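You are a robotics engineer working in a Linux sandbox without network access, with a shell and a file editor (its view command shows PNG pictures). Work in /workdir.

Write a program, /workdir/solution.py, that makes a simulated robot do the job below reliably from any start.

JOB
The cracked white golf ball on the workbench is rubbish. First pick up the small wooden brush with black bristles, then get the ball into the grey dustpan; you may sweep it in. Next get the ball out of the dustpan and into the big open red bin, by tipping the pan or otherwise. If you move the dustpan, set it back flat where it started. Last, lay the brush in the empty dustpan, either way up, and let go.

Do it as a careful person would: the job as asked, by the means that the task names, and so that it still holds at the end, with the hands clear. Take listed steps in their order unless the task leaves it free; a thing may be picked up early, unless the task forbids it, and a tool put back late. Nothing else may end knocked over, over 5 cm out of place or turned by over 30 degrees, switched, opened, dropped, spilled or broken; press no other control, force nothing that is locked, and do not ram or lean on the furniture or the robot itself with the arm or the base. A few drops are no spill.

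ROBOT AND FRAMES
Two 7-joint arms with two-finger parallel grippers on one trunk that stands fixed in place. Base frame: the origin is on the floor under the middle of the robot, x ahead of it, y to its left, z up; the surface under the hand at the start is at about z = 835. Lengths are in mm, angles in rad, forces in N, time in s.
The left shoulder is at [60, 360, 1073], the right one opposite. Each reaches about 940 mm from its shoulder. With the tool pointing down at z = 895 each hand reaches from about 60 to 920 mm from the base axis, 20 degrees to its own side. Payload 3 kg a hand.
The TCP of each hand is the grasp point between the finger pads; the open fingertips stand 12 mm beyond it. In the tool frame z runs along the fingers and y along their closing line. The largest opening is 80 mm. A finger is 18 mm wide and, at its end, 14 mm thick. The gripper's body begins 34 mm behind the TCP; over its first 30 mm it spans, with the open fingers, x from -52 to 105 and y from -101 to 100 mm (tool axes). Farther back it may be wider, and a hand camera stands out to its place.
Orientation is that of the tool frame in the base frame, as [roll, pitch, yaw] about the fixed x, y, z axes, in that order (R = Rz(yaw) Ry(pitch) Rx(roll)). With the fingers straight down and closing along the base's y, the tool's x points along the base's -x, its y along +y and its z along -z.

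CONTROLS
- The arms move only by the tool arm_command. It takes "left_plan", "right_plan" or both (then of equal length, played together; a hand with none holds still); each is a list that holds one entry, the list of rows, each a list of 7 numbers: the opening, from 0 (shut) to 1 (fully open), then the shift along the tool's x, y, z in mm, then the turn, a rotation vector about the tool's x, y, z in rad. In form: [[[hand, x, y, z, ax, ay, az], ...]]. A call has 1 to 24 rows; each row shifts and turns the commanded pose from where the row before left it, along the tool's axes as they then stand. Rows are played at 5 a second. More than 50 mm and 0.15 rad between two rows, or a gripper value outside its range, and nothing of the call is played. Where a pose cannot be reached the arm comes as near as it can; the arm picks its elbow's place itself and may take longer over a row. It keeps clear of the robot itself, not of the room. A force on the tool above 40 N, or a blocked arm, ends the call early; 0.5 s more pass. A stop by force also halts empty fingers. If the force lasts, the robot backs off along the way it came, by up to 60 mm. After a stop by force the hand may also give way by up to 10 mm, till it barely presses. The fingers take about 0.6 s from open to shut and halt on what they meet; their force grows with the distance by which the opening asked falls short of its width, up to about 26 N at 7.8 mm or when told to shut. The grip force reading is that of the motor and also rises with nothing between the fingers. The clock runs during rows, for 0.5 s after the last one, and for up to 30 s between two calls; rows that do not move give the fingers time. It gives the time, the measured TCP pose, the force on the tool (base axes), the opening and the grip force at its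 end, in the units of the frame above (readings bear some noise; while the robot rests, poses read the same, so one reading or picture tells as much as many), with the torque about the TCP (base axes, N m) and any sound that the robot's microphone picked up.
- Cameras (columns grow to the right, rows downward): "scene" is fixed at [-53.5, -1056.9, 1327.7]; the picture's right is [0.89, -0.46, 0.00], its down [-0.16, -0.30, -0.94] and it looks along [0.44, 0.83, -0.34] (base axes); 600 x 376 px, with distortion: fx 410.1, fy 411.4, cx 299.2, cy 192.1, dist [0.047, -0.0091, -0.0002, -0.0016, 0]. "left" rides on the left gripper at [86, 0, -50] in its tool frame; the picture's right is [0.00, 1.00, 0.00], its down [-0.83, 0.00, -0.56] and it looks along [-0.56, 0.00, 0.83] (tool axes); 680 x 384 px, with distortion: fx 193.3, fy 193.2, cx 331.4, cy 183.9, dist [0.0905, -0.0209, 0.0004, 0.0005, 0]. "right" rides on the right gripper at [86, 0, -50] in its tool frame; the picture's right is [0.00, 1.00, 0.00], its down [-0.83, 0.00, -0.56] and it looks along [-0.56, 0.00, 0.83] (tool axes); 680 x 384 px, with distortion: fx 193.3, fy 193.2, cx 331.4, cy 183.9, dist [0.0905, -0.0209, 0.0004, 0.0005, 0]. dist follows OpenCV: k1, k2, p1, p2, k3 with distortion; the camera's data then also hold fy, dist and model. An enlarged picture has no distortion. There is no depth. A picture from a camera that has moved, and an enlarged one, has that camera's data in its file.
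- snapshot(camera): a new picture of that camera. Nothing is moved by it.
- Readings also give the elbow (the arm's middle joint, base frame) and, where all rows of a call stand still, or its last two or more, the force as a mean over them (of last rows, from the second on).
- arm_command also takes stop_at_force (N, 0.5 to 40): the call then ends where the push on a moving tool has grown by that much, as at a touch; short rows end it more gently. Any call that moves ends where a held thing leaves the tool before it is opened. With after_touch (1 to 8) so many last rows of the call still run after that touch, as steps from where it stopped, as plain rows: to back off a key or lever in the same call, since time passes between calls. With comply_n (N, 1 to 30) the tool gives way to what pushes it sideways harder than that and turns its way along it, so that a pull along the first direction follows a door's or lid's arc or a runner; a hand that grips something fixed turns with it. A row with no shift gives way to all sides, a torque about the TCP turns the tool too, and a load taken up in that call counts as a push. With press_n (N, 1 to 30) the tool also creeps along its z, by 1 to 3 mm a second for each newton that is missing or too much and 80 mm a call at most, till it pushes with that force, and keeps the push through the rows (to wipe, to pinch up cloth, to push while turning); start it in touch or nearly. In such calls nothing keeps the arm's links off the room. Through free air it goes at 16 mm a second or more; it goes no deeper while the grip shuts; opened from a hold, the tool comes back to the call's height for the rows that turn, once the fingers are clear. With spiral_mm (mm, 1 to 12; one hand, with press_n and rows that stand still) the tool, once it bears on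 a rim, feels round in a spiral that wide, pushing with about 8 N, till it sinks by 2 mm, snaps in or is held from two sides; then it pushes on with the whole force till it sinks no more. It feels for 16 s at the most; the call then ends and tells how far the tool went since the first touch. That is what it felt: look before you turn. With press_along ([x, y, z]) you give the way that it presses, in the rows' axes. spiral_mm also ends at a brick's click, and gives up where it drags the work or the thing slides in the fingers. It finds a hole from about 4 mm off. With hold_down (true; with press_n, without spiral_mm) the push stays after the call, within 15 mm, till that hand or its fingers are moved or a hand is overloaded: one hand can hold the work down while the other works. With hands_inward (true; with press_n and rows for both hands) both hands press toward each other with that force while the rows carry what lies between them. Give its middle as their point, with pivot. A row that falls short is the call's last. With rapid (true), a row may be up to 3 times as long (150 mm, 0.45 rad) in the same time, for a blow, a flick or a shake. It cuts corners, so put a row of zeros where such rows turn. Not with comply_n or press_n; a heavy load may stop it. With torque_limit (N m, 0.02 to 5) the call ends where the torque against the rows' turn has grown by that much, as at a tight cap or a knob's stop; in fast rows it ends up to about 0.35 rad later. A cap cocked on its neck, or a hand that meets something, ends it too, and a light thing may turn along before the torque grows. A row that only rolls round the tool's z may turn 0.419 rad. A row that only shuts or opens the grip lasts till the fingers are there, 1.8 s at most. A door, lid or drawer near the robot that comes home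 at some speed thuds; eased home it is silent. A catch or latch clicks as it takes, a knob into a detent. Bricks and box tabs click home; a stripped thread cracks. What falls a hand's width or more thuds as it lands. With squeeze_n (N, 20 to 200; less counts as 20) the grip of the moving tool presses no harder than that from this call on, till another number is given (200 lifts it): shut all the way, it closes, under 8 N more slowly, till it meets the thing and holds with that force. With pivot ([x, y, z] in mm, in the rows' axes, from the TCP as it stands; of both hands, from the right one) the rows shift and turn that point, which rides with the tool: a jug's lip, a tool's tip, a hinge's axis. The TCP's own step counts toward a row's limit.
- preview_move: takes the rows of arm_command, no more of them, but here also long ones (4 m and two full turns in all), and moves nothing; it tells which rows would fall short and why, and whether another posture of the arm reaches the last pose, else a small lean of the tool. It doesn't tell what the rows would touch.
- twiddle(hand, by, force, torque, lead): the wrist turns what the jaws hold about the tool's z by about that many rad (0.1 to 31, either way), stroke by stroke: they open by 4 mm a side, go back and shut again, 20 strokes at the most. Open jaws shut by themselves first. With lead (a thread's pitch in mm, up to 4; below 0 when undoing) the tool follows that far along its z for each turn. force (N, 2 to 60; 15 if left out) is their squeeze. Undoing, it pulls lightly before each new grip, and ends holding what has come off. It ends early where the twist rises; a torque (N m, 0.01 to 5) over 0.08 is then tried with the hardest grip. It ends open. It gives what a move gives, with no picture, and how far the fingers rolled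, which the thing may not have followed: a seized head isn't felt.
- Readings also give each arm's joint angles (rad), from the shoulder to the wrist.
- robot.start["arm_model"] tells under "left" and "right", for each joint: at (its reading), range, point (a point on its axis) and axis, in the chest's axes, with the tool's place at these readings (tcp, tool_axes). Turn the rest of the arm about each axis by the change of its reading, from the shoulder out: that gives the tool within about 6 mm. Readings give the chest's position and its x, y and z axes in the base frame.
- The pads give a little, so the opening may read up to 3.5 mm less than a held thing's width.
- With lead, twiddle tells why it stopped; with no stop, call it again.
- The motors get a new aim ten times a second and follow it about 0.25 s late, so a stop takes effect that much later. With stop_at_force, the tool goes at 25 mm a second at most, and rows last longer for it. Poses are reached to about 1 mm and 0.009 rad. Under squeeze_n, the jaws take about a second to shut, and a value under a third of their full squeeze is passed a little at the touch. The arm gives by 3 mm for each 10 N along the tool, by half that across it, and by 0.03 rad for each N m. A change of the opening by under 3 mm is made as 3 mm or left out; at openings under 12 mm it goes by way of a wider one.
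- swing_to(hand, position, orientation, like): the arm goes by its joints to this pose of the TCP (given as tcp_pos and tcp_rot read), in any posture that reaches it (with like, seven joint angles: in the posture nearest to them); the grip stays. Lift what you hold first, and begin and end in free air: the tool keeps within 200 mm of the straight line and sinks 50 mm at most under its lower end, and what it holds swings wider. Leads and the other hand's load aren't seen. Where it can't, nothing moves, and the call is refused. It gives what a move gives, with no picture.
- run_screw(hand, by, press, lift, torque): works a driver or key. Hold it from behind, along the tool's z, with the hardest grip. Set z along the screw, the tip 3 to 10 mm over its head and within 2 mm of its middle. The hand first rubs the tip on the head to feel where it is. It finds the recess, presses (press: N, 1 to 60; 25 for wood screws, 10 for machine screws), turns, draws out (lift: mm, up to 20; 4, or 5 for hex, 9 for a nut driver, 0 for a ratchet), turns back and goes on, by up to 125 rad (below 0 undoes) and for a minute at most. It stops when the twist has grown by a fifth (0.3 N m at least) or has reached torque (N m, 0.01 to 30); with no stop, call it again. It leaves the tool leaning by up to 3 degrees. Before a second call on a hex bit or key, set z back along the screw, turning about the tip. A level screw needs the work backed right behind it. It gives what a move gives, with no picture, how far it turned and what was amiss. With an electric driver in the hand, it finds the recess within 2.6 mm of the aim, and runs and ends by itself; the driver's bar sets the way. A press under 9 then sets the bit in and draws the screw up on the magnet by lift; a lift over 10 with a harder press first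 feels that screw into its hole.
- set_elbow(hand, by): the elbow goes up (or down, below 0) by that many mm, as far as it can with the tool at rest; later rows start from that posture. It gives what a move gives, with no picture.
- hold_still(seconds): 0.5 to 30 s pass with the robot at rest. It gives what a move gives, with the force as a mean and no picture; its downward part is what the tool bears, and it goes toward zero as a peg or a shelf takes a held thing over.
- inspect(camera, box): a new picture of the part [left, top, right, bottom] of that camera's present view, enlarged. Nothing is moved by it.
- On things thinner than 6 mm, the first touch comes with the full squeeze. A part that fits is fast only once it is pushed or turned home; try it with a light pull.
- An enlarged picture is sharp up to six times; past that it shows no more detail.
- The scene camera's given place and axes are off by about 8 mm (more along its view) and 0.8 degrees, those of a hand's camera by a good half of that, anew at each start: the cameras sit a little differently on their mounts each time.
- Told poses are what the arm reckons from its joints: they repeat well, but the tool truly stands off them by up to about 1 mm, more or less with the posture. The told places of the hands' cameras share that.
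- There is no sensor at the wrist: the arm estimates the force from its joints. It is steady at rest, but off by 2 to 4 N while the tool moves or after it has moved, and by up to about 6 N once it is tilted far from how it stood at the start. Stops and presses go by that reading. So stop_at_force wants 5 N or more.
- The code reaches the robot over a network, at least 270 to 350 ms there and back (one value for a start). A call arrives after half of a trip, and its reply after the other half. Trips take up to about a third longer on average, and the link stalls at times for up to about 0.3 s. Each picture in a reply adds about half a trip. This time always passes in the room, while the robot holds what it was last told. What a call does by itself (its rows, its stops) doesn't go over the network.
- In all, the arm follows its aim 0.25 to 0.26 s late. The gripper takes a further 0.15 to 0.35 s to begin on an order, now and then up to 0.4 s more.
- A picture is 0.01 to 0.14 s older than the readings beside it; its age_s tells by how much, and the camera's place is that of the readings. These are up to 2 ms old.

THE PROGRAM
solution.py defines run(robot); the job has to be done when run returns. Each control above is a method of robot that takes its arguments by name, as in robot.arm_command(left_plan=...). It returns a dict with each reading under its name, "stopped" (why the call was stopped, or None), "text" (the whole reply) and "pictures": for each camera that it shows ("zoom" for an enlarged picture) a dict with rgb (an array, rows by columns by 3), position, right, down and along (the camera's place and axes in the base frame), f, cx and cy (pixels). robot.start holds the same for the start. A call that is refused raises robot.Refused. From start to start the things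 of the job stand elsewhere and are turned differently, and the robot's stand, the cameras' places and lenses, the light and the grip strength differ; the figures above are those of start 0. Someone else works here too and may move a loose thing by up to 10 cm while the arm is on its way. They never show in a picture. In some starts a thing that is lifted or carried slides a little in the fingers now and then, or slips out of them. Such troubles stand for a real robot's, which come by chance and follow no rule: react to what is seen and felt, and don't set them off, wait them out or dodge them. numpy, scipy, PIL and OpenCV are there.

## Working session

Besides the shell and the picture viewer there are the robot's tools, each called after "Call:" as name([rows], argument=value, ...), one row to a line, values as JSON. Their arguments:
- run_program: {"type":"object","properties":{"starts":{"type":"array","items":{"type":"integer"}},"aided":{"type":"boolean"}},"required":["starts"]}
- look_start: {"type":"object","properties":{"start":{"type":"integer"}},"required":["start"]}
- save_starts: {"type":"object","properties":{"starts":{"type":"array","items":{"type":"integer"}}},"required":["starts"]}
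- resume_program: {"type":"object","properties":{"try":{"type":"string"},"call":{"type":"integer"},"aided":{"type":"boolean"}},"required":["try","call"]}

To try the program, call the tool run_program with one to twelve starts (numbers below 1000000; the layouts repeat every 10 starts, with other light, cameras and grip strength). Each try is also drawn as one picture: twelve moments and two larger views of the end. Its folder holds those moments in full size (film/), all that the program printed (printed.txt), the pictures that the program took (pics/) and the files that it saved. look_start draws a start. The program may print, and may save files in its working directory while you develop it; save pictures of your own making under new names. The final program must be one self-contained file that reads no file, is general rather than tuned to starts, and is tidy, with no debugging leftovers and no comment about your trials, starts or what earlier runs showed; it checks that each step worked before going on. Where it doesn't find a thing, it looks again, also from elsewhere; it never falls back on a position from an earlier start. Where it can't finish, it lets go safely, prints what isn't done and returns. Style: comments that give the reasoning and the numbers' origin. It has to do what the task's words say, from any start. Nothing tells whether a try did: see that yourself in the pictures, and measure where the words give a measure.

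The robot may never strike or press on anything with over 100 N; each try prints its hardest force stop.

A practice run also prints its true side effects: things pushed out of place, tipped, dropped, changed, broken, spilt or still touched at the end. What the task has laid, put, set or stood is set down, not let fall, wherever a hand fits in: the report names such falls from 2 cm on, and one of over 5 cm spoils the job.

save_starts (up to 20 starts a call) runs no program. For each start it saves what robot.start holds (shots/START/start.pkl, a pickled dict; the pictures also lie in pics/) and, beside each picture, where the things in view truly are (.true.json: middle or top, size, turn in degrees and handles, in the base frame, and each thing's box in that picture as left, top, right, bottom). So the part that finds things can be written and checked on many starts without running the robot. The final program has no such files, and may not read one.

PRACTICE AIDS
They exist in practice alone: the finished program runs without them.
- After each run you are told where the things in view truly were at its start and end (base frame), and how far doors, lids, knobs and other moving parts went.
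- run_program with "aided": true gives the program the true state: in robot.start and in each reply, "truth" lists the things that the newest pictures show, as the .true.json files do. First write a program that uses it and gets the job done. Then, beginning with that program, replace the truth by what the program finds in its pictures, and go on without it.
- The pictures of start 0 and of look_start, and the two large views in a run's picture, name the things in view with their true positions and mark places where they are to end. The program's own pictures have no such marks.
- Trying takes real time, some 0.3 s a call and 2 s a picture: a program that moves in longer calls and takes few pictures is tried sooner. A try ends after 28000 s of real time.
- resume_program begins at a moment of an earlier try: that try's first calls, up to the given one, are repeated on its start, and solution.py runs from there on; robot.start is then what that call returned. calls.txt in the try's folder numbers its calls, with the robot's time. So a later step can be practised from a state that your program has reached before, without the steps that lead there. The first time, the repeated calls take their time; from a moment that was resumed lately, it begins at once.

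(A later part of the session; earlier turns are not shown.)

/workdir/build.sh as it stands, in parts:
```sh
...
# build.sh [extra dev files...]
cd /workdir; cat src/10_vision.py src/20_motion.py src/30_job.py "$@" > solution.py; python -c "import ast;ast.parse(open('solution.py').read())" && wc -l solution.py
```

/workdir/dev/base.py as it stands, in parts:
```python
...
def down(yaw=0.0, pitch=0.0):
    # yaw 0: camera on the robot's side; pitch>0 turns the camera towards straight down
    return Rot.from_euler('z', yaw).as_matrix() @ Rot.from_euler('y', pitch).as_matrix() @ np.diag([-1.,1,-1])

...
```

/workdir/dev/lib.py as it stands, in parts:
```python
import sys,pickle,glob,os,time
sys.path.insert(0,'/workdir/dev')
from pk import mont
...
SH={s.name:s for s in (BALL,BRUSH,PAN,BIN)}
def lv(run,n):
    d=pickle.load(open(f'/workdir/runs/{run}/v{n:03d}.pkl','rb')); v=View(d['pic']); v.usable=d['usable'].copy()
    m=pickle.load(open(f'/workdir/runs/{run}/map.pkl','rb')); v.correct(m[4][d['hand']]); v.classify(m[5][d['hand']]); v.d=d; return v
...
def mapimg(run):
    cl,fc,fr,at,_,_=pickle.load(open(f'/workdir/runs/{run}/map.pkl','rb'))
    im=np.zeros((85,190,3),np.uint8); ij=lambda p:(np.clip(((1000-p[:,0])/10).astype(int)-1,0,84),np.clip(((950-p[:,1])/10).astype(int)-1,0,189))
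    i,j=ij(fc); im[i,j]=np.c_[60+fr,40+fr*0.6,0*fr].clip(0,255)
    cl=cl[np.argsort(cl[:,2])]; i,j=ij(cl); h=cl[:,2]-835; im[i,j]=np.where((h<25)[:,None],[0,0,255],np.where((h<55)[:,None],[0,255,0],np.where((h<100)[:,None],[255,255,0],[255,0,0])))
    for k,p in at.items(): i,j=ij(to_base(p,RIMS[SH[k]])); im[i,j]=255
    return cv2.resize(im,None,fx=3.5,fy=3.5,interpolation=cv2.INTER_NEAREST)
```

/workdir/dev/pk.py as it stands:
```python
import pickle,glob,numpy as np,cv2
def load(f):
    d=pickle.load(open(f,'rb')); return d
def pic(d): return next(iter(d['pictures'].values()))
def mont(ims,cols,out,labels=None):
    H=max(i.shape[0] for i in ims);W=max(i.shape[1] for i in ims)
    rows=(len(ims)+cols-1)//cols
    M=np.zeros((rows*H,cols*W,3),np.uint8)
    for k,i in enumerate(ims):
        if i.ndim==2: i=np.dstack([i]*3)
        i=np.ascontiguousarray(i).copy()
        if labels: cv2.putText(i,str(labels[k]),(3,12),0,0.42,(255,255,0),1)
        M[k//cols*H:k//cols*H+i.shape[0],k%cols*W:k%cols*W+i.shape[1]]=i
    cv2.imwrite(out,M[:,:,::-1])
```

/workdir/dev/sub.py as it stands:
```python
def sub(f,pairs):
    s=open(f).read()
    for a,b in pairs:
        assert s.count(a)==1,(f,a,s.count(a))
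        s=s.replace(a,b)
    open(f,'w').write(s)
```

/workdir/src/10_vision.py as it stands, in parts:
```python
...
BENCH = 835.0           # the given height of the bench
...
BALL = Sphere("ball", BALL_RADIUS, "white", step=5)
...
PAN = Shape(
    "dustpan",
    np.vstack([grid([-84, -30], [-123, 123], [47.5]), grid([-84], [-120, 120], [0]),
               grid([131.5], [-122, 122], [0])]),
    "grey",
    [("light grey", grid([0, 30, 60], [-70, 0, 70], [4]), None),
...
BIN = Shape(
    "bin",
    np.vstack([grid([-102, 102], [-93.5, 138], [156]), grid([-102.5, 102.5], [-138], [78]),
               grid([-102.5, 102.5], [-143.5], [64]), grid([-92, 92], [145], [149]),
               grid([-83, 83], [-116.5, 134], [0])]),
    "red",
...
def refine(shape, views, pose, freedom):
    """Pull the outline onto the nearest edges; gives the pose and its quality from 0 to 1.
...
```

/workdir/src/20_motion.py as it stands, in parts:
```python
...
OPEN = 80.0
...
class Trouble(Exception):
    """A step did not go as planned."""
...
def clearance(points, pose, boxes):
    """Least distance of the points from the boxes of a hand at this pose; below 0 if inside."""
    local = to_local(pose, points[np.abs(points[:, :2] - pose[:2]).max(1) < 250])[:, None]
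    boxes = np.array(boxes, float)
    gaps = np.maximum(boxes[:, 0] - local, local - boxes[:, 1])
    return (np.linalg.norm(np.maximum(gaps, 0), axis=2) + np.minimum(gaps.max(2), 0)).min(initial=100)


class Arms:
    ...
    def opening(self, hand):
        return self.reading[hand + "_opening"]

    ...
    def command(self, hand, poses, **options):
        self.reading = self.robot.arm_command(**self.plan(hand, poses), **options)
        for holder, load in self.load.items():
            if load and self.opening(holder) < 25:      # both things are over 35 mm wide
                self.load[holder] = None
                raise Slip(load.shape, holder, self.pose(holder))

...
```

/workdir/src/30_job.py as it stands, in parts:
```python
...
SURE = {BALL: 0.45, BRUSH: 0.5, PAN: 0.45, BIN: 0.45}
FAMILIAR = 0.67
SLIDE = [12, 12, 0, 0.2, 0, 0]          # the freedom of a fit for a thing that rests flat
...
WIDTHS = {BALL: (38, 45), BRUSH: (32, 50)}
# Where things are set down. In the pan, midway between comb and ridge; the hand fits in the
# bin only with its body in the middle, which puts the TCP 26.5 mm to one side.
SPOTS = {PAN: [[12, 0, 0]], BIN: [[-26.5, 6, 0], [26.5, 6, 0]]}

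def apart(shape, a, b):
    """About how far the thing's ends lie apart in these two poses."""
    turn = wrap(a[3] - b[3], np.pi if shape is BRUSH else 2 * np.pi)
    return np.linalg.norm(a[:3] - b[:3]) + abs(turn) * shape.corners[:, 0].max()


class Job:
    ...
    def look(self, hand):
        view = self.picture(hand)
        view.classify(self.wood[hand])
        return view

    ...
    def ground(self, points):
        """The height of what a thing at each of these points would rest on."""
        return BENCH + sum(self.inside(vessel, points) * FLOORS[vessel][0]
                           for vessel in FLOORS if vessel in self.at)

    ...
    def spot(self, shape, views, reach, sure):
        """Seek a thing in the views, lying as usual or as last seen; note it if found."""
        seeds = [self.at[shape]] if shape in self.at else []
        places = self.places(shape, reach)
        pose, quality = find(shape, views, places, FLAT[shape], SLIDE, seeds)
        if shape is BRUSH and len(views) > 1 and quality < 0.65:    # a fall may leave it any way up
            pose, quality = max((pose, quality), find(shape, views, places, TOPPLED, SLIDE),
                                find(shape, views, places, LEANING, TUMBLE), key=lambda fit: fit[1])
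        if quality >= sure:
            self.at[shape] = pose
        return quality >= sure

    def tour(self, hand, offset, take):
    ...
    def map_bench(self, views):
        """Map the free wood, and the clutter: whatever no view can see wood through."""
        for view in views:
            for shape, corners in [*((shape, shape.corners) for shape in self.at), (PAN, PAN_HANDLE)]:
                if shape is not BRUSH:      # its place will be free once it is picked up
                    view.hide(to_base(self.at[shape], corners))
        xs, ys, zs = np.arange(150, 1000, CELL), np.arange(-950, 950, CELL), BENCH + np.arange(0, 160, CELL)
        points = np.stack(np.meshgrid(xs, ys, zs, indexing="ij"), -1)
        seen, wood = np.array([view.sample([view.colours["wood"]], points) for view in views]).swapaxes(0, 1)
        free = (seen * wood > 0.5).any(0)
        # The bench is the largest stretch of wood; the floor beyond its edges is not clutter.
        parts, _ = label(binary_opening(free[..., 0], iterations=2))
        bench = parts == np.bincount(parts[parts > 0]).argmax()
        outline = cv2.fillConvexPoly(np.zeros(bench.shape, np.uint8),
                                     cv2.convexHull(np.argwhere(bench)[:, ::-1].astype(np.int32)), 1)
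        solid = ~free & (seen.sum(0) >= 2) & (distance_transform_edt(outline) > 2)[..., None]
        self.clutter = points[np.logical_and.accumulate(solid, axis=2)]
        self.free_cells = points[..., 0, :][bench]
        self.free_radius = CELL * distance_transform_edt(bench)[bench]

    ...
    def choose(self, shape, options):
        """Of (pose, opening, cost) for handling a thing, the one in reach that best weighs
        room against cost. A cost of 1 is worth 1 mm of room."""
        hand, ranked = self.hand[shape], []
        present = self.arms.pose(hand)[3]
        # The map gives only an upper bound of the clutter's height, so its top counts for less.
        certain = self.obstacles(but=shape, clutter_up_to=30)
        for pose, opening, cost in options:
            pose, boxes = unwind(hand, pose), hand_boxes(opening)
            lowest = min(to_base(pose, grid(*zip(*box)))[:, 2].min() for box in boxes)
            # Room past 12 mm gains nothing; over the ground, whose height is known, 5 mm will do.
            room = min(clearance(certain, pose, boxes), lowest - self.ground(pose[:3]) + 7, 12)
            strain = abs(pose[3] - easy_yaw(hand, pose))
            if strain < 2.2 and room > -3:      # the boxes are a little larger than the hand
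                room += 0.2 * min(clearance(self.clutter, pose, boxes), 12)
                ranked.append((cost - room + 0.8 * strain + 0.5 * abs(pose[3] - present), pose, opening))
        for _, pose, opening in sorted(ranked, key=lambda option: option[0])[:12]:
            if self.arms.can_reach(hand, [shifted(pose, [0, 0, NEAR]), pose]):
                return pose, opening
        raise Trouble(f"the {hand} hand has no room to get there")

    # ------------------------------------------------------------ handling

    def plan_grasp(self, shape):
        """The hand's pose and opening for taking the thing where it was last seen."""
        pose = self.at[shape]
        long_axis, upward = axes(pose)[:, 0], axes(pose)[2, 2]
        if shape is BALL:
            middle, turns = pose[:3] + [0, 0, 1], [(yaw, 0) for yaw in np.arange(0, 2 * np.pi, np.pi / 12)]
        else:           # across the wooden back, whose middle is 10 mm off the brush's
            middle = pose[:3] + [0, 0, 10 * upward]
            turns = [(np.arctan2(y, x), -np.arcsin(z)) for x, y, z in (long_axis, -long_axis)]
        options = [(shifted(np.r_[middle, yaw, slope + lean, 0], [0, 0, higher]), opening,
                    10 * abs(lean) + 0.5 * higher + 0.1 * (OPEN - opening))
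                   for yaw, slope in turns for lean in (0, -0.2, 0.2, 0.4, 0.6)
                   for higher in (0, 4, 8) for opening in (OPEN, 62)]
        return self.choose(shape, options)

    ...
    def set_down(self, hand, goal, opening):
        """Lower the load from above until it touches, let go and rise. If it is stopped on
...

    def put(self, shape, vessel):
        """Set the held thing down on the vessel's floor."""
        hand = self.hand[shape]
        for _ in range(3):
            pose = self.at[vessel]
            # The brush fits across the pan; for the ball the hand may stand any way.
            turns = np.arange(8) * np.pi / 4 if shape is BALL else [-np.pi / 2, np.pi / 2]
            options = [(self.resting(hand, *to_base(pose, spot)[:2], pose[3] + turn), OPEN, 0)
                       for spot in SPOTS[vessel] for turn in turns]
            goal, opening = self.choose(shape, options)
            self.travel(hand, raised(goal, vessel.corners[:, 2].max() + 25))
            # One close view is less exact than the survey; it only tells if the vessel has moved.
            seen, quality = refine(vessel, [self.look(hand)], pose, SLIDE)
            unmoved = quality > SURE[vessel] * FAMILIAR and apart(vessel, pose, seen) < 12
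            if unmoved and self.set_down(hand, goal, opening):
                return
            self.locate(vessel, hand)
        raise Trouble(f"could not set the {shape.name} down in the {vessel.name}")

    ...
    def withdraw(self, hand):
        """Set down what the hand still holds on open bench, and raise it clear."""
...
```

View /workdir/v/a.png

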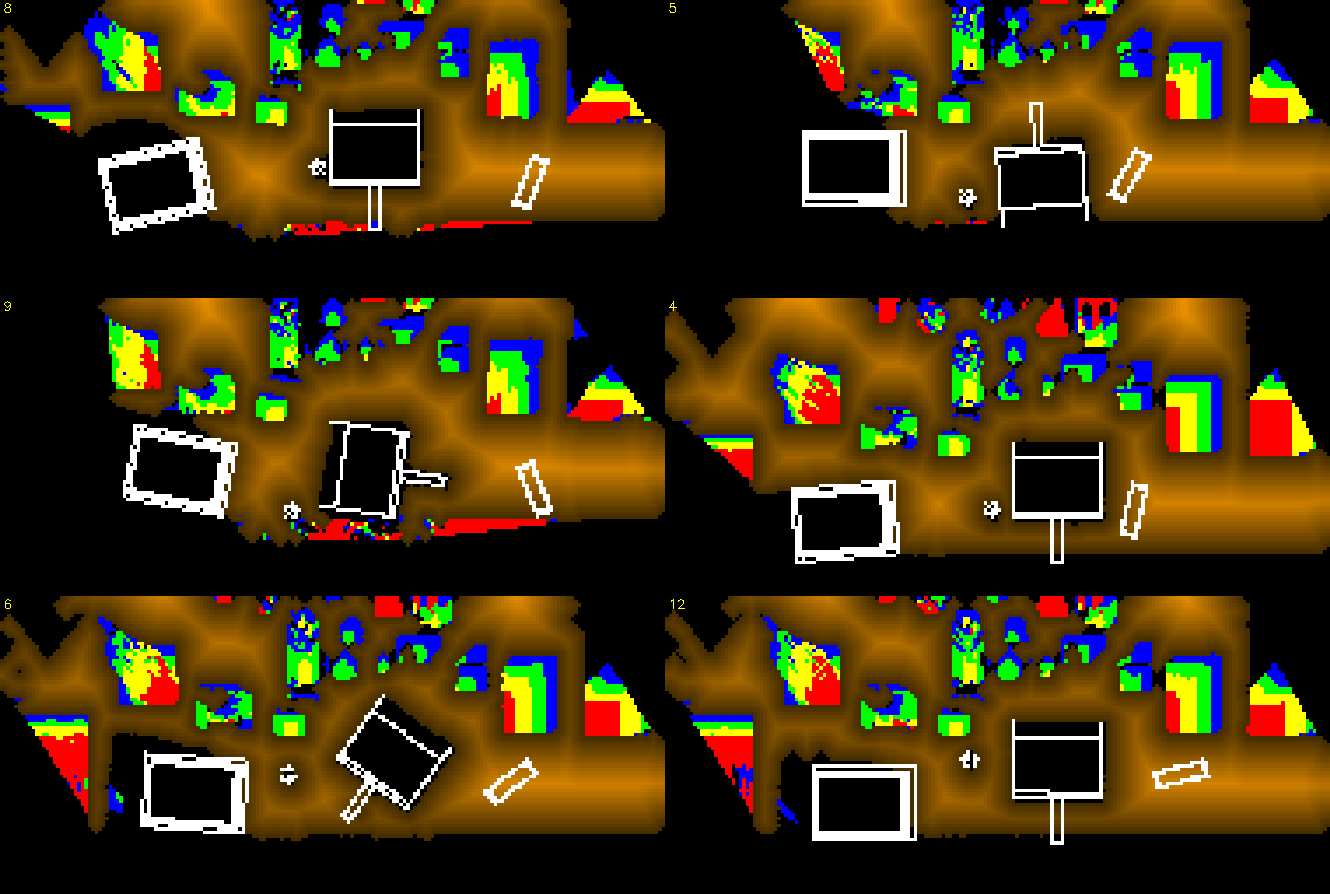

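```bash
cd /workdir; cat > /tmp/e.py <<'EOF'
import sys; sys.path.insert(0,'/workdir/dev')
from sub import sub
sub('src/20_motion.py',[('''            if load and self.opening(holder) < 25:      # both things are over 35 mm wide
''','''            told = f"({holder} hand): the held thing left" in (self.reading["stopped"] or "")
            if load and (told or self.opening(holder) < 25):    # both things are over 35 mm wide
''')])
sub('src/30_job.py',[('''        free = (seen * wood > 0.5).any(0)
        # The bench is the largest stretch of wood; the floor beyond its edges is not clutter.
        parts, _ = label(binary_opening(free[..., 0], iterations=2))
        bench = parts == np.bincount(parts[parts > 0]).argmax()
        outline = cv2.fillConvexPoly(np.zeros(bench.shape, np.uint8),
                                     cv2.convexHull(np.argwhere(bench)[:, ::-1].astype(np.int32)), 1)
        solid = ~free & (seen.sum(0) >= 2) & (distance_transform_edt(outline) > 2)[..., None]
''','''        votes, voters = (seen * wood > 0.5).sum(0), seen.sum(0)
        # The bench is the largest stretch that most views call wood; a warm-lit floor fools a few.
        parts, _ = label(binary_opening((votes > 0.6 * voters)[..., 0], iterations=2))
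        bench = parts == np.bincount(parts[parts > 0], minlength=2).argmax()
        behind_edge = np.cumsum(bench, axis=0) > 3
        solid = (votes == 0) & (voters >= 2) & behind_edge[..., None]
'''),
('''        if quality >= sure:
            self.at[shape] = pose
        return quality >= sure
''','''        if shape is BALL and quality > 0 and self.ground(pose[:3]) > BENCH:
            sure = SURE[BALL] * FAMILIAR    # the vessels shade it, but hold no look-alike
        if quality >= sure:
            self.at[shape] = pose
        return quality >= sure
'''),
("room += 0.2 * min(clearance(self.clutter, pose, boxes), 12)","room += 0.15 * np.clip(clearance(self.clutter, pose, boxes), -12, 12)"),
('''                return pose, opening
        raise Trouble(f"the {hand} hand has no room to get there")
''','''                return pose, opening
        if self.arms.load[hand]:
            self.withdraw(hand)     # so that the next try can take it another way
        raise Trouble(f"the {hand} hand has no room to handle the {shape.name}")
'''),
('''        hand = self.hand[shape]
        for _ in range(3):
            pose = self.at[vessel]
''','''        hand = self.hand[shape]
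        for just_located in (False, True, True):
            pose = self.at[vessel]
'''),
('''pose[3] + turn), OPEN, 0)
                       for spot in SPOTS[vessel] for turn in turns]
''','''pose[3] + turn), OPEN, cost)
                       for *spot, cost in SPOTS[vessel] for turn in turns]
'''),
('''            # One close view is less exact than the survey; it only tells if the vessel has moved.
            seen, quality = refine(vessel, [self.look(hand)], pose, SLIDE)
            unmoved = quality > SURE[vessel] * FAMILIAR and apart(vessel, pose, seen) < 12
            if unmoved and self.set_down(hand, goal, opening):
''','''            if (just_located or self.unmoved(vessel, hand)) and self.set_down(hand, goal, opening):
'''),
('''    def put(self''','''    def unmoved(self, vessel, hand):
        """One close view is less exact than the survey; it only tells if the vessel is still there."""
        pose, quality = refine(vessel, [self.look(hand)], self.at[vessel], SLIDE)
        return quality > SURE[vessel] * FAMILIAR and apart(vessel, pose, self.at[vessel]) < 12

    def put(self'''),
('''# Where things are set down. In the pan, midway between comb and ridge; the hand fits in the
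# bin only with its body in the middle, which puts the TCP 26.5 mm to one side.
SPOTS = {PAN: [[12, 0, 0]], BIN: [[-26.5, 6, 0], [26.5, 6, 0]]}''','''# Where things are set down, and a cost. In the pan midway between comb and ridge, or nearer the
# lip if the hand needs the room. It fits in the bin only with its body in the middle, which
# puts the TCP 26.5 mm to one side.
SPOTS = {PAN: [(12, 0, 0, 0), (40, 0, 0, 5)], BIN: [(-26.5, 6, 0, 0), (26.5, 6, 0, 0)]}'''),
("10 * abs(lean) + 0.5 * higher","(10 if shape is BALL else 20) * abs(lean) + 0.5 * higher"),
])
EOF
python /tmp/e.py; cat >> dev/lib.py <<'EOF'
def remap(run):
    m=pickle.load(open(f'/workdir/runs/{run}/map.pkl','rb')); j=Job.__new__(Job); j.at={SH[k]:p for k,p in m[3].items()}
    j.map_bench([lv(run,n) for n in range(10)]); pickle.dump((j.clutter,j.free_cells,j.free_radius,*m[3:]),open(f'/workdir/runs/{run}/map.pkl','wb'))
EOF
cat > /tmp/a.py <<'EOF'
import sys; sys.path.insert(0,'/workdir/dev')
from lib import *
ss=(8,5,9,4,6,12)
for s in ss: remap(f'008_start{s}')
mont([mapimg(f'008_start{s}') for s in ss],2,'/workdir/v/a.png',ss)
EOF
python /tmp/a.py
```

```text
(no output)
```

View /workdir/v/a.png

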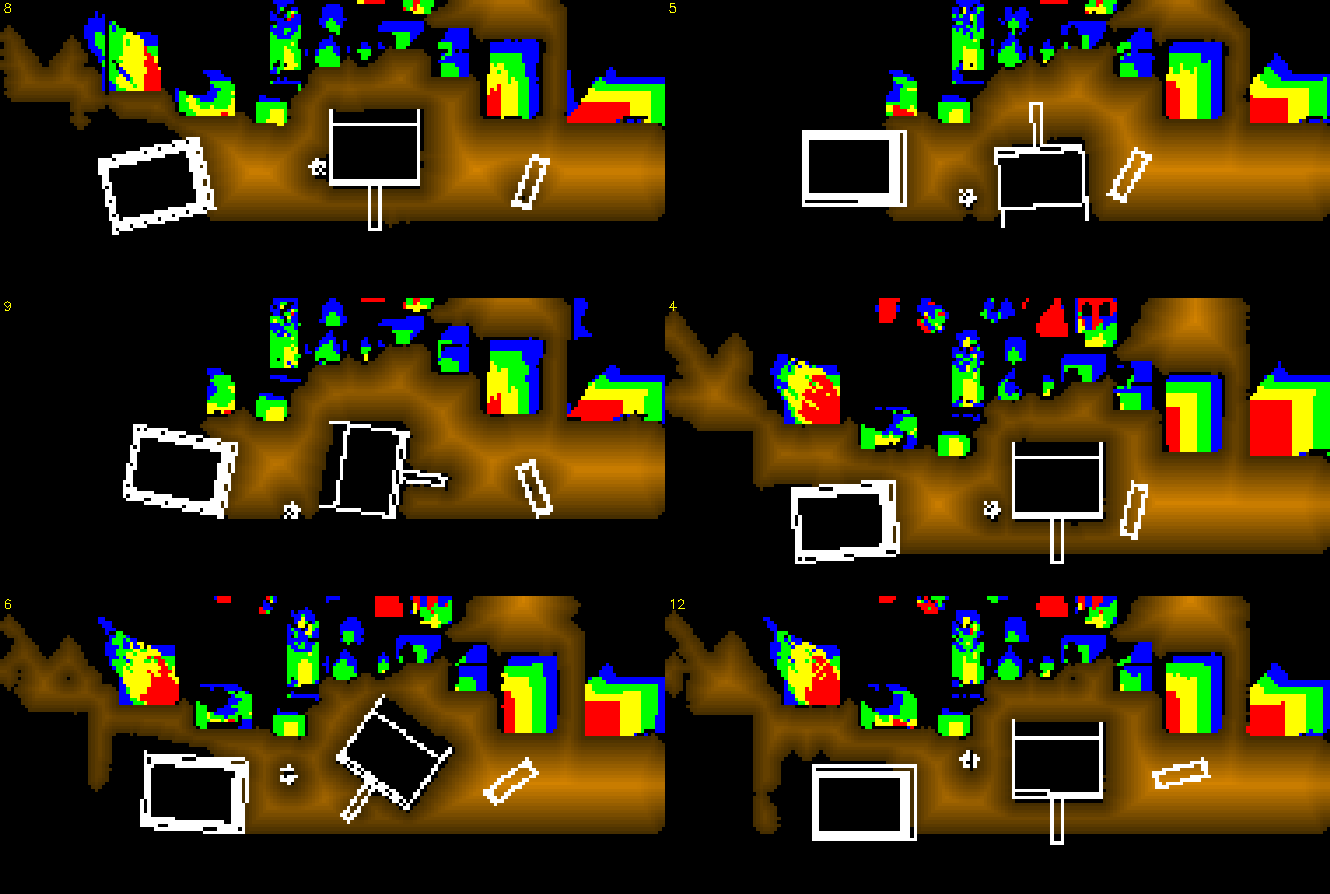

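```bash
cd /workdir && ls && cat build.sh && wc -l src/* dev/tail.py && cat src/10_vision.py
```

```text
build.sh
dev
pics
runs
shots
solution.py
src
start0
v
#!/bin/bash
# build.sh [extra dev files...]
cd /workdir; cat src/10_vision.py src/20_motion.py src/30_job.py "$@" > solution.py; python -c "import ast;ast.parse(open('solution.py').read())" && wc -l solution.py
  449 src/10_vision.py
  146 src/20_motion.py
  407 src/30_job.py
   65 dev/tail.py
 1067 total
"""Brush in one hand; the other takes the ball to the dustpan and on to the bin.

The job allows any way of getting the ball into the pan and out again, so it is
lifted and set down by hand and the pan never has to move. All things are found
by fitting their outlines to the hand cameras' pictures, after the cameras have
been calibrated on the bench's own texture. Lengths are in mm, angles in rad.
A pose is [x, y, z, yaw, pitch, roll] in the base frame.
"""
import itertools
from collections import namedtuple

import cv2
import numpy as np
from scipy.ndimage import (binary_opening, distance_transform_edt, label, map_coordinates,
                           maximum_filter1d)
from scipy.optimize import least_squares
from scipy.spatial import ConvexHull
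from scipy.spatial.transform import Rotation

BENCH = 835.0           # the given height of the bench
BALL_RADIUS = 21.35     # a golf ball is 42.7 mm across


# ---------------------------------------------------------------- geometry

def axes(pose):
    """Rotation matrix of a pose, or of many."""
    return Rotation.from_euler("ZYX", np.asarray(pose)[..., 3:]).as_matrix()


def to_base(pose, points):
    return np.asarray(points, float) @ axes(pose).T + pose[:3]


def to_local(pose, points):
    return (np.asarray(points, float) - pose[:3]) @ axes(pose)


def pose_of(position, rotation):
    return np.r_[position, Rotation.from_matrix(rotation).as_euler("ZYX")]


def wrap(angle, period=2 * np.pi):
    return (angle + period / 2) % period - period / 2


def unit(vectors):
    return vectors / np.maximum(np.linalg.norm(vectors, axis=-1, keepdims=True), 1e-9)


def grid(*ranges):
    return np.array(list(itertools.product(*ranges)), float)


def ramp(value, low, high):
    return np.clip((value - low) / (high - low), 0, 1)


# ---------------------------------------------------------------- pictures

class View:
    """One picture of a hand camera, with its geometry and its colours."""

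    def __init__(self, picture):
        self.matrix = np.array([[picture["f"], 0, picture["cx"]],
                                [0, picture.get("fy", picture["f"]), picture["cy"]],
                                [0, 0, 1.0]])
        self.dist = np.array(picture.get("dist", np.zeros(5)), float)
        self.told_eye = np.array(picture["position"], float)
        self.told_axes = Rotation.from_matrix(np.column_stack(
            [picture["right"], picture["down"], picture["along"]])).as_matrix()
        self.correct(np.zeros(6))
        # In logarithms, shade and exposure only add a constant to all three channels.
        rgb = np.asarray(picture["rgb"], np.float32)
        self.log = np.log(cv2.GaussianBlur(rgb, (0, 0), 0.8) + 4)
        r, g, b = np.moveaxis(self.log, 2, 0)
        self.tones = np.dstack([(r + g + b) / 3, r - b, 2 * g - r - b, r - g])
        self.usable = np.ones(rgb.shape[:2], np.uint8)
        self.colours = {}

    def correct(self, mount):
        """Apply the mount's error: a shift and a turn in the camera's own axes."""
        self.eye = self.told_eye + self.told_axes @ mount[:3]
        self.axes = self.told_axes @ Rotation.from_rotvec(mount[3:]).as_matrix()

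    def project(self, points):
        """Column and row of base points; far off the picture for those out of view."""
        p = (np.asarray(points, float) - self.eye) @ self.axes
        depth = np.maximum(p[..., 2], 1e-3)
        x, y = p[..., 0] / depth, p[..., 1] / depth
        r2 = x * x + y * y
        k1, k2, p1, p2, k3 = self.dist
        radial = 1 + r2 * (k1 + r2 * (k2 + r2 * k3))
        u = self.matrix[0, 0] * (x * radial + 2 * p1 * x * y + p2 * (r2 + 2 * x * x))
        v = self.matrix[1, 1] * (y * radial + 2 * p2 * x * y + p1 * (r2 + 2 * y * y))
        pixels = np.stack([u, v], -1) + self.matrix[:2, 2]
        pixels[r2 > 4] = -1e4       # past the picture's corners the lens model folds back
        return pixels

    def pixel_size(self, points):
        return np.linalg.norm(points - self.eye, axis=-1) / self.matrix[0, 0]

    def sample(self, images, points):
        """Whether each point is in plain view, and each image's value there."""
        pixels = self.project(points)
        where = [pixels[..., 1], pixels[..., 0]]
        return [map_coordinates(self.usable, where, order=0) > 0,
                *(map_coordinates(image, where, order=1) for image in images)]

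    def hide(self, points, margin=5):
        """Mask out the convex body with these corners, plus a margin in pixels."""
        pixels = self.project(points)
        pixels = pixels[pixels[:, 0] > -1e3].astype(np.int32)
        if len(pixels) > 2:
            outline = cv2.convexHull(pixels)
            cv2.fillConvexPoly(self.usable, outline, 0)
            cv2.polylines(self.usable, [outline], True, 0, 2 * margin)

    def wood_tones(self):
        """Median tones of the bench, the one large orange-brown area in a survey picture."""
        _, warm, yellow, _ = np.moveaxis(self.tones, 2, 0)
        wood = (warm > 0.45) & (np.abs(yellow) < 0.3) & (self.usable > 0)
        return np.median(self.tones[wood if wood.any() else self.usable > 0], axis=0)

    def classify(self, wood):
        """Soft masks of the materials. Tones count from those of the wood nearby, which cancels
        the camera's cast and the lamps' colours; each ramp lies between two materials' values."""
        tones = self.tones - wood
        is_wood = (np.abs(tones[..., 1]) < 0.3) & (np.abs(tones[..., 2]) < 0.25) & (self.usable > 0)
        sums = np.dstack([tones[..., :3] * is_wood[..., None], is_wood]).astype(np.float32)
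        nearby = 70 * self.matrix[0, 0] / (self.eye[2] - BENCH)     # wider than the brush, in px
        sums = cv2.GaussianBlur(cv2.resize(sums, None, fx=1 / 8, fy=1 / 8, interpolation=cv2.INTER_AREA),
                                (0, 0), nearby / 8)
        share = sums[..., 3:]       # amid other things, as in the pan, the brush is all the "wood"
        local = sums[..., :3] / (share + 1e-3) * ramp(share, 0.3, 0.7)
        tones[..., :3] -= cv2.resize(local, is_wood.shape[::-1])
        light, warm, yellow, red = np.moveaxis(tones, 2, 0)
        yellow = cv2.GaussianBlur(yellow, (0, 0), 1.0)      # faint, so grain matters
        plain = ramp(np.abs(yellow), 0.4, 0.25)             # neither red nor green nor yellow
        # Warmth: -0.55 for grey and white, up to -0.3 where a warm lamp strikes them, 0 for wood.
        grey = ramp(warm, -0.15, -0.4) * plain
        # Lightness: ball 0.85, pan floor and brush back 0.3, pan lip -0.5, bristles -0.75.
        bristles = ramp(light, -0.3, -0.6) * plain
        # Yellowness: 0.09 for the brush's back, within 0.04 of zero for the bench's planks.
        beech = ramp(yellow + 0.2 * light, 0.01, 0.11) * ramp(warm, -0.35, -0.15) * plain
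        self.colours = {
            "grey": grey, "beech": beech, "bristles": bristles,
            "light grey": grey * ramp(light, -0.25, 0.1),
            "dark grey": grey * ramp(light, 0.0, -0.3),
            "white": grey * ramp(light, 0.0, 0.85),
            "brush": np.maximum(beech, bristles),
            "red": ramp(red, 0.2, 0.6),                     # bin 0.7 and more, bench 0
            "wood": ramp(warm, -0.45, -0.3) * plain,
        }


# ---------------------------------------------------------------- calibration

def match_patch(patch, window):
    """Offset of the patch from the window's middle, to a part of a pixel, or None."""
    s = cv2.matchTemplate(window, patch, cv2.TM_CCOEFF_NORMED)
    i, j = np.unravel_index(s.argmax(), s.shape)
    if s[i, j] < 0.85 or min(i, j) == 0 or max(i, j) == len(s) - 1:
        return None
    s9 = s[i - 1:i + 2, j - 1:j + 2]
    cross = (s9[2, 2] + s9[0, 0] - s9[2, 0] - s9[0, 2]) / 4
    bend = -np.array([[s9[2, 1] + s9[0, 1] - 2 * s9[1, 1], cross],
                      [cross, s9[1, 2] + s9[1, 0] - 2 * s9[1, 1]]])
    if np.linalg.eigvalsh(bend)[0] < 0.006:     # a ridge, such as a plank's edge, fixes no point
        return None
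    slope = np.array([s9[2, 1] - s9[0, 1], s9[1, 2] - s9[1, 0]]) / 2
    return np.array([i, j]) - len(s) // 2 + np.clip(np.linalg.solve(bend, slope), -1, 1)


def track_marks(views, reach):
    """Rays (mark, view, xyz; camera axes) to marks seen thrice or more, and which exist.
    Drawn as plans of the bench the pictures look alike, so plain correlation pairs them."""
    step, half = 1.5, 12        # about one picture pixel; patches of 37 mm
    middle = np.mean([view.eye for view in views], axis=0)
    xs, ys = np.arange(250, 950, step), middle[1] + np.arange(-480, 480, step)
    plane = np.stack([*np.meshgrid(xs, ys, indexing="ij"), np.full((len(xs), len(ys)), BENCH)], -1)
    span = half + reach
    plans = []
    for view in views:
        seen, light = view.sample([view.tones[..., 0]], plane)
        clear = cv2.erode(seen.astype(np.uint8), np.ones((2 * span + 3,) * 2), borderValue=0)
        plans.append((cv2.GaussianBlur(light, (0, 0), 1.0), clear))
    tracks = []
    for plan, clear in plans:
        marks = cv2.goodFeaturesToTrack(plan, 250, 0.0005, 14, mask=clear, blockSize=13)
        for c, r in ([] if marks is None else marks.reshape(-1, 2).astype(int)):
            patch = plan[r - half:r + half + 1, c - half:c + half + 1]
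            track = np.full((len(views), 3), np.nan)
            for k, (other, other_clear) in enumerate(plans):
                window = other[r - span:r + span + 1, c - span:c + span + 1]
                shift = match_patch(patch, window) if other_clear[r, c] else None
                if shift is not None:
                    spot = plane[r, c] + np.r_[shift * step, 0]
                    track[k] = unit(spot - views[k].eye) @ views[k].axes
            if np.isfinite(track[:, 0]).sum() >= 3:
                tracks.append(track)
    tracks = np.array(tracks).reshape(-1, len(views), 3)
    return np.nan_to_num(tracks), np.isfinite(tracks[..., 0])


def calibrate(views):
    """The mount's error that makes one camera's views agree and puts the marks on the bench,
    or None if there are too few marks. The views are left corrected by that error."""
    spread = np.array([5, 5, 5, 0.008, 0.008, 0.008])       # the mounts' stated scatter

    def misfit(mount, rays, seen, height_noise):
        for view in views:
            view.correct(mount)
        eyes = np.array([view.eye for view in views])
        dirs = np.stack([rays[:, k] @ view.axes.T for k, view in enumerate(views)], 1)
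        across = (np.eye(3) - dirs[..., :, None] * dirs[..., None, :]) * seen[..., None, None]
        marks = np.linalg.solve(across.sum(1), np.einsum("nvij,vj->ni", across, eyes)[..., None])
        ray_errors = (unit(marks[:, None, :, 0] - eyes) - dirs)[seen]
        # Rays are good to 0.3 px, or 0.0015 rad. Marks on things fall out as outliers.
        return np.r_[ray_errors.ravel() / 0.0015, mount / spread, (marks[:, 2, 0] - BENCH) / height_noise]

    mount = np.zeros(6)
    # At first the mount's error shifts the plans by up to 25 mm, afterwards by a few.
    for reach, height_noise in ((16, 6.0), (6, 1.0)):
        rays, seen = track_marks(views, reach)
        if len(rays) < 20:
            return None
        fit = least_squares(misfit, mount, loss="cauchy", x_scale=spread, args=(rays, seen, height_noise))
        mount = fit.x
        for view in views:
            view.correct(mount)
    return mount


# ---------------------------------------------------------------- shapes

class Shape:
    """A rigid thing: its convex outline, its colour, and patches that tell its sides apart."""

    shows = [1, 1, 1, 1, 1, 1]      # which numbers of a pose the outline can tell

    def __init__(self, name, corners, colour, patches, step, solid=None):
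        self.name, self.corners, self.colour, self.step = name, np.array(corners, float), colour, step
        self.patches = patches      # (colour, points, the normal they are seen from)
        hull = ConvexHull(self.corners)
        rows = []
        for i, j in itertools.combinations(range(len(hull.simplices)), 2):
            ends = np.intersect1d(hull.simplices[i], hull.simplices[j])
            normals = hull.equations[[i, j], :3]
            if len(ends) == 2 and normals[0] @ normals[1] < 0.999:
                a, b = self.corners[ends]
                count = int(round(np.linalg.norm(b - a) / step))
                rows += [[a + (b - a) * (k + 0.5) / count, unit(b - a), *normals] for k in range(count)]
        rows = np.array([row for row in rows if solid is None or solid(row[0])])
        self.points, self.along, self.face_a, self.face_b = np.moveaxis(rows, 1, 0)

    def outline(self, eyes):
        """Outline points and outward normals for each eye, all in the thing's own frame,
        as flat lists with the eye's index. An edge is outline if just one of its faces is seen."""
        rays = self.points - eyes[:, None]
        eye, k = np.nonzero((rays * self.face_a).sum(2) * (rays * self.face_b).sum(2) < 0)
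        normals = unit(np.cross(self.along[k], rays[eye, k]))
        outward = np.sign((normals * (self.face_a + self.face_b)[k]).sum(1))
        return eye, self.points[k], normals * outward[:, None]


class Sphere(Shape):
    shows = [1, 1, 1, 0, 0, 0]

    def __init__(self, name, radius, colour, step):
        self.name, self.radius, self.colour, self.step = name, radius, colour, step
        self.corners = radius * unit(np.delete(grid(*[[-1, 0, 1]] * 3), 13, axis=0))
        self.patches = [(colour, grid([-7, 7], [-7, 7], [0]), None)]

    def outline(self, eyes):
        turn = np.linspace(0, 2 * np.pi, 36, endpoint=False)[:, None, None]
        sight = unit(eyes)
        across = unit(np.cross(sight, [0.6, 0.8, 0]))
        lean = self.radius / np.linalg.norm(eyes, axis=1, keepdims=True)    # perspective
        ring = np.cos(turn) * across + np.sin(turn) * np.cross(sight, across)
        normals = (ring * np.sqrt(np.maximum(1 - lean ** 2, 0)) + lean * sight).reshape(-1, 3)
        return np.tile(np.arange(len(eyes)), len(turn)), self.radius * normals, normals


def wire(*corners):
    """Points 6 mm apart along the lines through these corners."""
    corners = np.array(corners, float)
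    return np.vstack([np.linspace(a, b, int(np.linalg.norm(b - a) / 6) + 2)
                      for a, b in zip(corners, corners[1:])])


# The sizes are the things' own, triangulated from pictures to about 2 mm.
BALL = Sphere("ball", BALL_RADIUS, "white", step=5)

# Origin in the middle, x along it. An 18 mm back with rounded edges on 20 mm bristles.
BRUSH = Shape(
    "brush",
    np.vstack([grid([-71.5, 71.5], [-19, 19], [18.7]), grid([-74.3, 74.3], [-22.7, 22.7], [13.5, 4]),
               grid([-67, 67], [-20.6, 20.6], [-19])]),
    "brush",
    [("beech", grid(np.linspace(-60, 60, 7), [-11, 11], [19]), [0, 0, 1]),
     ("bristles", grid(np.linspace(-60, 60, 7), [-11, 11], [-19]), [0, 0, -1]),
     *[(colour, grid(np.linspace(-60, 60, 7), [side * 22], [z]), [0, side, 0])
       for side in (-1, 1) for colour, z in (("beech", 10), ("bristles", -11))]],
    step=9)

# Origin on the bench under the middle of the floor, x towards the dark lip.
PAN = Shape(
    "dustpan",
    np.vstack([grid([-84, -30], [-123, 123], [47.5]), grid([-84], [-120, 120], [0]),
               grid([131.5], [-122, 122], [0])]),
    "grey",
    [("light grey", grid([0, 30, 60], [-70, 0, 70], [4]), None),
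     ("dark grey", grid([97, 110, 122], [-80, -40, 40, 80], [5]), None),
     ("grey", grid(np.linspace(-190, -100, 6), [0], [50]), None)],
    step=16)
PAN_HANDLE = grid([-211, -84], [-13, 13], [32, 64])

# Origin on the bench under its middle, y from the low front to the back wall.
BIN = Shape(
    "bin",
    np.vstack([grid([-102, 102], [-93.5, 138], [156]), grid([-102.5, 102.5], [-138], [78]),
               grid([-102.5, 102.5], [-143.5], [64]), grid([-92, 92], [145], [149]),
               grid([-83, 83], [-116.5, 134], [0])]),
    "red",
    [("red", grid([-50, 0, 50], [-80, 0, 80], [70]), None)],
    step=16,
    solid=lambda p: not (abs(p[0]) < 100 and p[1] < 0 and p[2] > 150))     # open at the front

# What a hand from above could meet on each thing: its upper edges, inside and out.
RIMS = {
    BALL: BALL.corners,
    BRUSH: BRUSH.points,
    PAN: np.vstack([
        wire([131, 121, 4], [-30, 121, 49], [-84, 121, 49], [-84, -121, 49], [-30, -121, 49], [131, -121, 4]),
        wire([-69, -115, 49], [-69, 115, 49]),                                  # the comb's teeth
        wire([85, -121, 10], [85, 121, 10]),                                    # the lip's ridge
        wire([-84, -12, 58], [-211, -12, 64], [-211, 12, 64], [-84, 12, 58])]),  # the handle
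    BIN: np.vstack([
        wire([w, front, 80], [w, -94, 157], [w, back, 157], [-w, back, 157], [-w, -94, 157],
             [-w, front, 80], [w, front, 80]) for w, front, back in ((91, -130, 132), (104, -145, 145))] + [
        wire([w, front, z], [w, 132, z], [-w, 132, z], [-w, front, z], [w, front, z])
        for w, front, z in ((80, -118, 20), (83, -126, 55), (87, -126, 80), (89, -110, 115))]),
}
# Each vessel's floor: its height over the bench, and its lowest and highest x and y.
FLOORS = {PAN: (3.5, [-84, -121], [90, 121]), BIN: (5.5, [-85, -120], [85, 134])}


# ---------------------------------------------------------------- fitting

def score(shape, views, poses, width):
    """How well each pose explains the views, from 0 to 1: the thing's colour has to end
    within `width` of the outline, and the patches have to show their colours."""
    poses = np.atleast_2d(poses)
    n, turns = len(poses), axes(poses)
    contrast, shown, total = np.zeros(n), np.zeros(n), np.zeros(n)
    hits, tries = np.zeros(n), np.zeros(n)
    for view in views:
        eyes = np.einsum("ni,nij->nj", view.eye - poses[:, :3], turns)
        k, points, normals = shape.outline(eyes)
        points = np.einsum("nij,nj->ni", turns[k], points) + poses[k, :3]
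        normals = np.einsum("nij,nj->ni", turns[k], normals)
        normals *= np.maximum(width, 2 * view.pixel_size(points))[:, None]      # blur is 2 px
        seen, colour = view.sample([view.colours[shape.colour]], [points - normals, points + normals])
        seen = seen.all(0)
        contrast += np.bincount(k, (colour[0] - colour[1]) * seen, n)
        shown += np.bincount(k, seen, n)
        total += np.bincount(k, minlength=n)
        for name, spots, normal in shape.patches:
            seen, colour = view.sample([view.colours[name]],
                                       np.einsum("nij,kj->nki", turns, spots) + poses[:, None, :3])
            weight = seen * (1 if normal is None else np.maximum(unit(eyes[:, None] - spots) @ normal, 0))
            hits += (colour * weight).sum(1)
            tries += weight.sum(1)
    # A thing that is less than half in view can't be vouched for in full.
    return np.maximum(contrast, 0) / np.maximum(shown, 0.45 * total + 1) * hits / (tries + 1e-6)


def edges(shape, views, pose, reach):
    """The picture's edges near the outline, as rows of: outline point (own frame), normal,
    distance of the edge along it, its noise. Also how many outline points are in view."""
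    found, shown = [], 0
    for view in views:
        _, local, normals = shape.outline(to_local(pose, view.eye)[None])
        points, normals = to_base(pose, local), normals @ axes(pose).T
        pixel = view.pixel_size(points)
        offsets = np.maximum(reach, 3 * pixel)[:, None] * np.linspace(-1, 1, 25)
        line = points[:, None] + offsets[..., None] * normals[:, None]
        gap = pixel[:, None, None] * normals[:, None]
        seen, colour, *log = view.sample(
            [view.colours[shape.colour], *np.moveaxis(view.log, 2, 0)], [line - gap, line + gap])
        # The colour's end tells which edge is meant; the plain step in the picture is
        # sharper, and is all there is where a thing lies on its own kind of colour.
        step = np.linalg.norm([channel[0] - channel[1] for channel in log], axis=0)
        edge = colour[0] - colour[1] + 0.7 * np.tanh(step / 0.5)
        peak = np.maximum(edge - 0.8 * edge.max(1, keepdims=True), 0) * (
            np.abs(np.arange(25) - edge.argmax(1)[:, None]) <= 4)
        shift = (peak * offsets).sum(1) / (peak.sum(1) + 1e-9)
        noise = np.maximum(0.7 * pixel, 0.5) + 0.15 * reach
        seen = seen.all((0, 2))
        shown += seen.sum()
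        found.append(np.column_stack([local, normals, shift, noise])[seen & (edge.max(1) > 0.15)])
    return np.vstack(found), shown


def refine(shape, views, pose, freedom):
    """Pull the outline onto the nearest edges; gives the pose and its quality from 0 to 1.
    `freedom` is how far each of the pose's six numbers may plausibly be off; it also holds
    what the pictures leave undecided."""
    freedom = np.asarray(freedom, float) * shape.shows
    free = np.diag(freedom)[freedom > 0]
    for reach in np.array([1.3, 0.8, 0.4, 0.25]) * shape.step:
        found, _ = edges(shape, views, pose, reach)
        if len(found) < 8:
            return pose, 0.0
        local, normals, shift, noise = found[:, :3], found[:, 3:6], found[:, 6], found[:, 7]

        def misfit(change):
            moved = to_base(pose + change @ free, local) - to_base(pose, local)
            return np.r_[((moved * normals).sum(1) - shift) / noise, change]

        pose = pose + least_squares(misfit, np.zeros(len(free)), loss="cauchy").x @ free
    # A look-alike of another size has the colour, but edges on only a part of the outline.
    found, shown = edges(shape, views, pose, 0.4 * shape.step)
    on_edge = (np.abs(found[:, 6]) < 1.3 * found[:, 7]).sum() / max(shown, 1)
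    return pose, on_edge * np.sqrt(score(shape, views, pose, 0.3 * shape.step)[0])


def find(shape, views, places, attitudes, freedom, seeds=()):
    """Best pose and its quality among all places (x, y, z of the ground) and attitudes
    (height over the ground, yaw, pitch, roll), and from the given poses."""
    middles = places + [0, 0, attitudes[:, 0].mean() + shape.corners[:, 2].mean()]
    seen, colour = np.array([view.sample([view.colours[shape.colour]], middles)
                             for view in views]).transpose(1, 0, 2)
    likely = (colour * seen).sum(0) / np.maximum(seen.sum(0), 1)
    count = min(max(500, 15000 // len(attitudes)), (likely > 0.3).sum())     # bounds the time taken
    places = np.pad(places[np.argsort(-likely)[:count]], ((0, 0), (0, 3)))
    poses = (places[:, None] + np.pad(attitudes, ((0, 0), (2, 0)))).reshape(-1, 6)
    starts = list(seeds)
    if len(poses):
        scores = np.concatenate([score(shape, views, batch, shape.step)
                                 for batch in np.array_split(poses, len(poses) // 2000 + 1)])
        for _ in range(6):      # the best few that differ, since near-symmetries score alike
            best = poses[scores.argmax()]
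            starts.append(best)
            scores[(np.linalg.norm(poses[:, :3] - best[:3], axis=1) < 25 + shape.step)
                   & (np.cos(poses[:, 3:] - best[3:]).min(1) > 0.9)] = -1
    return max((refine(shape, views, start, freedom) for start in starts),
               key=lambda fit: fit[1], default=(None, 0.0))
```

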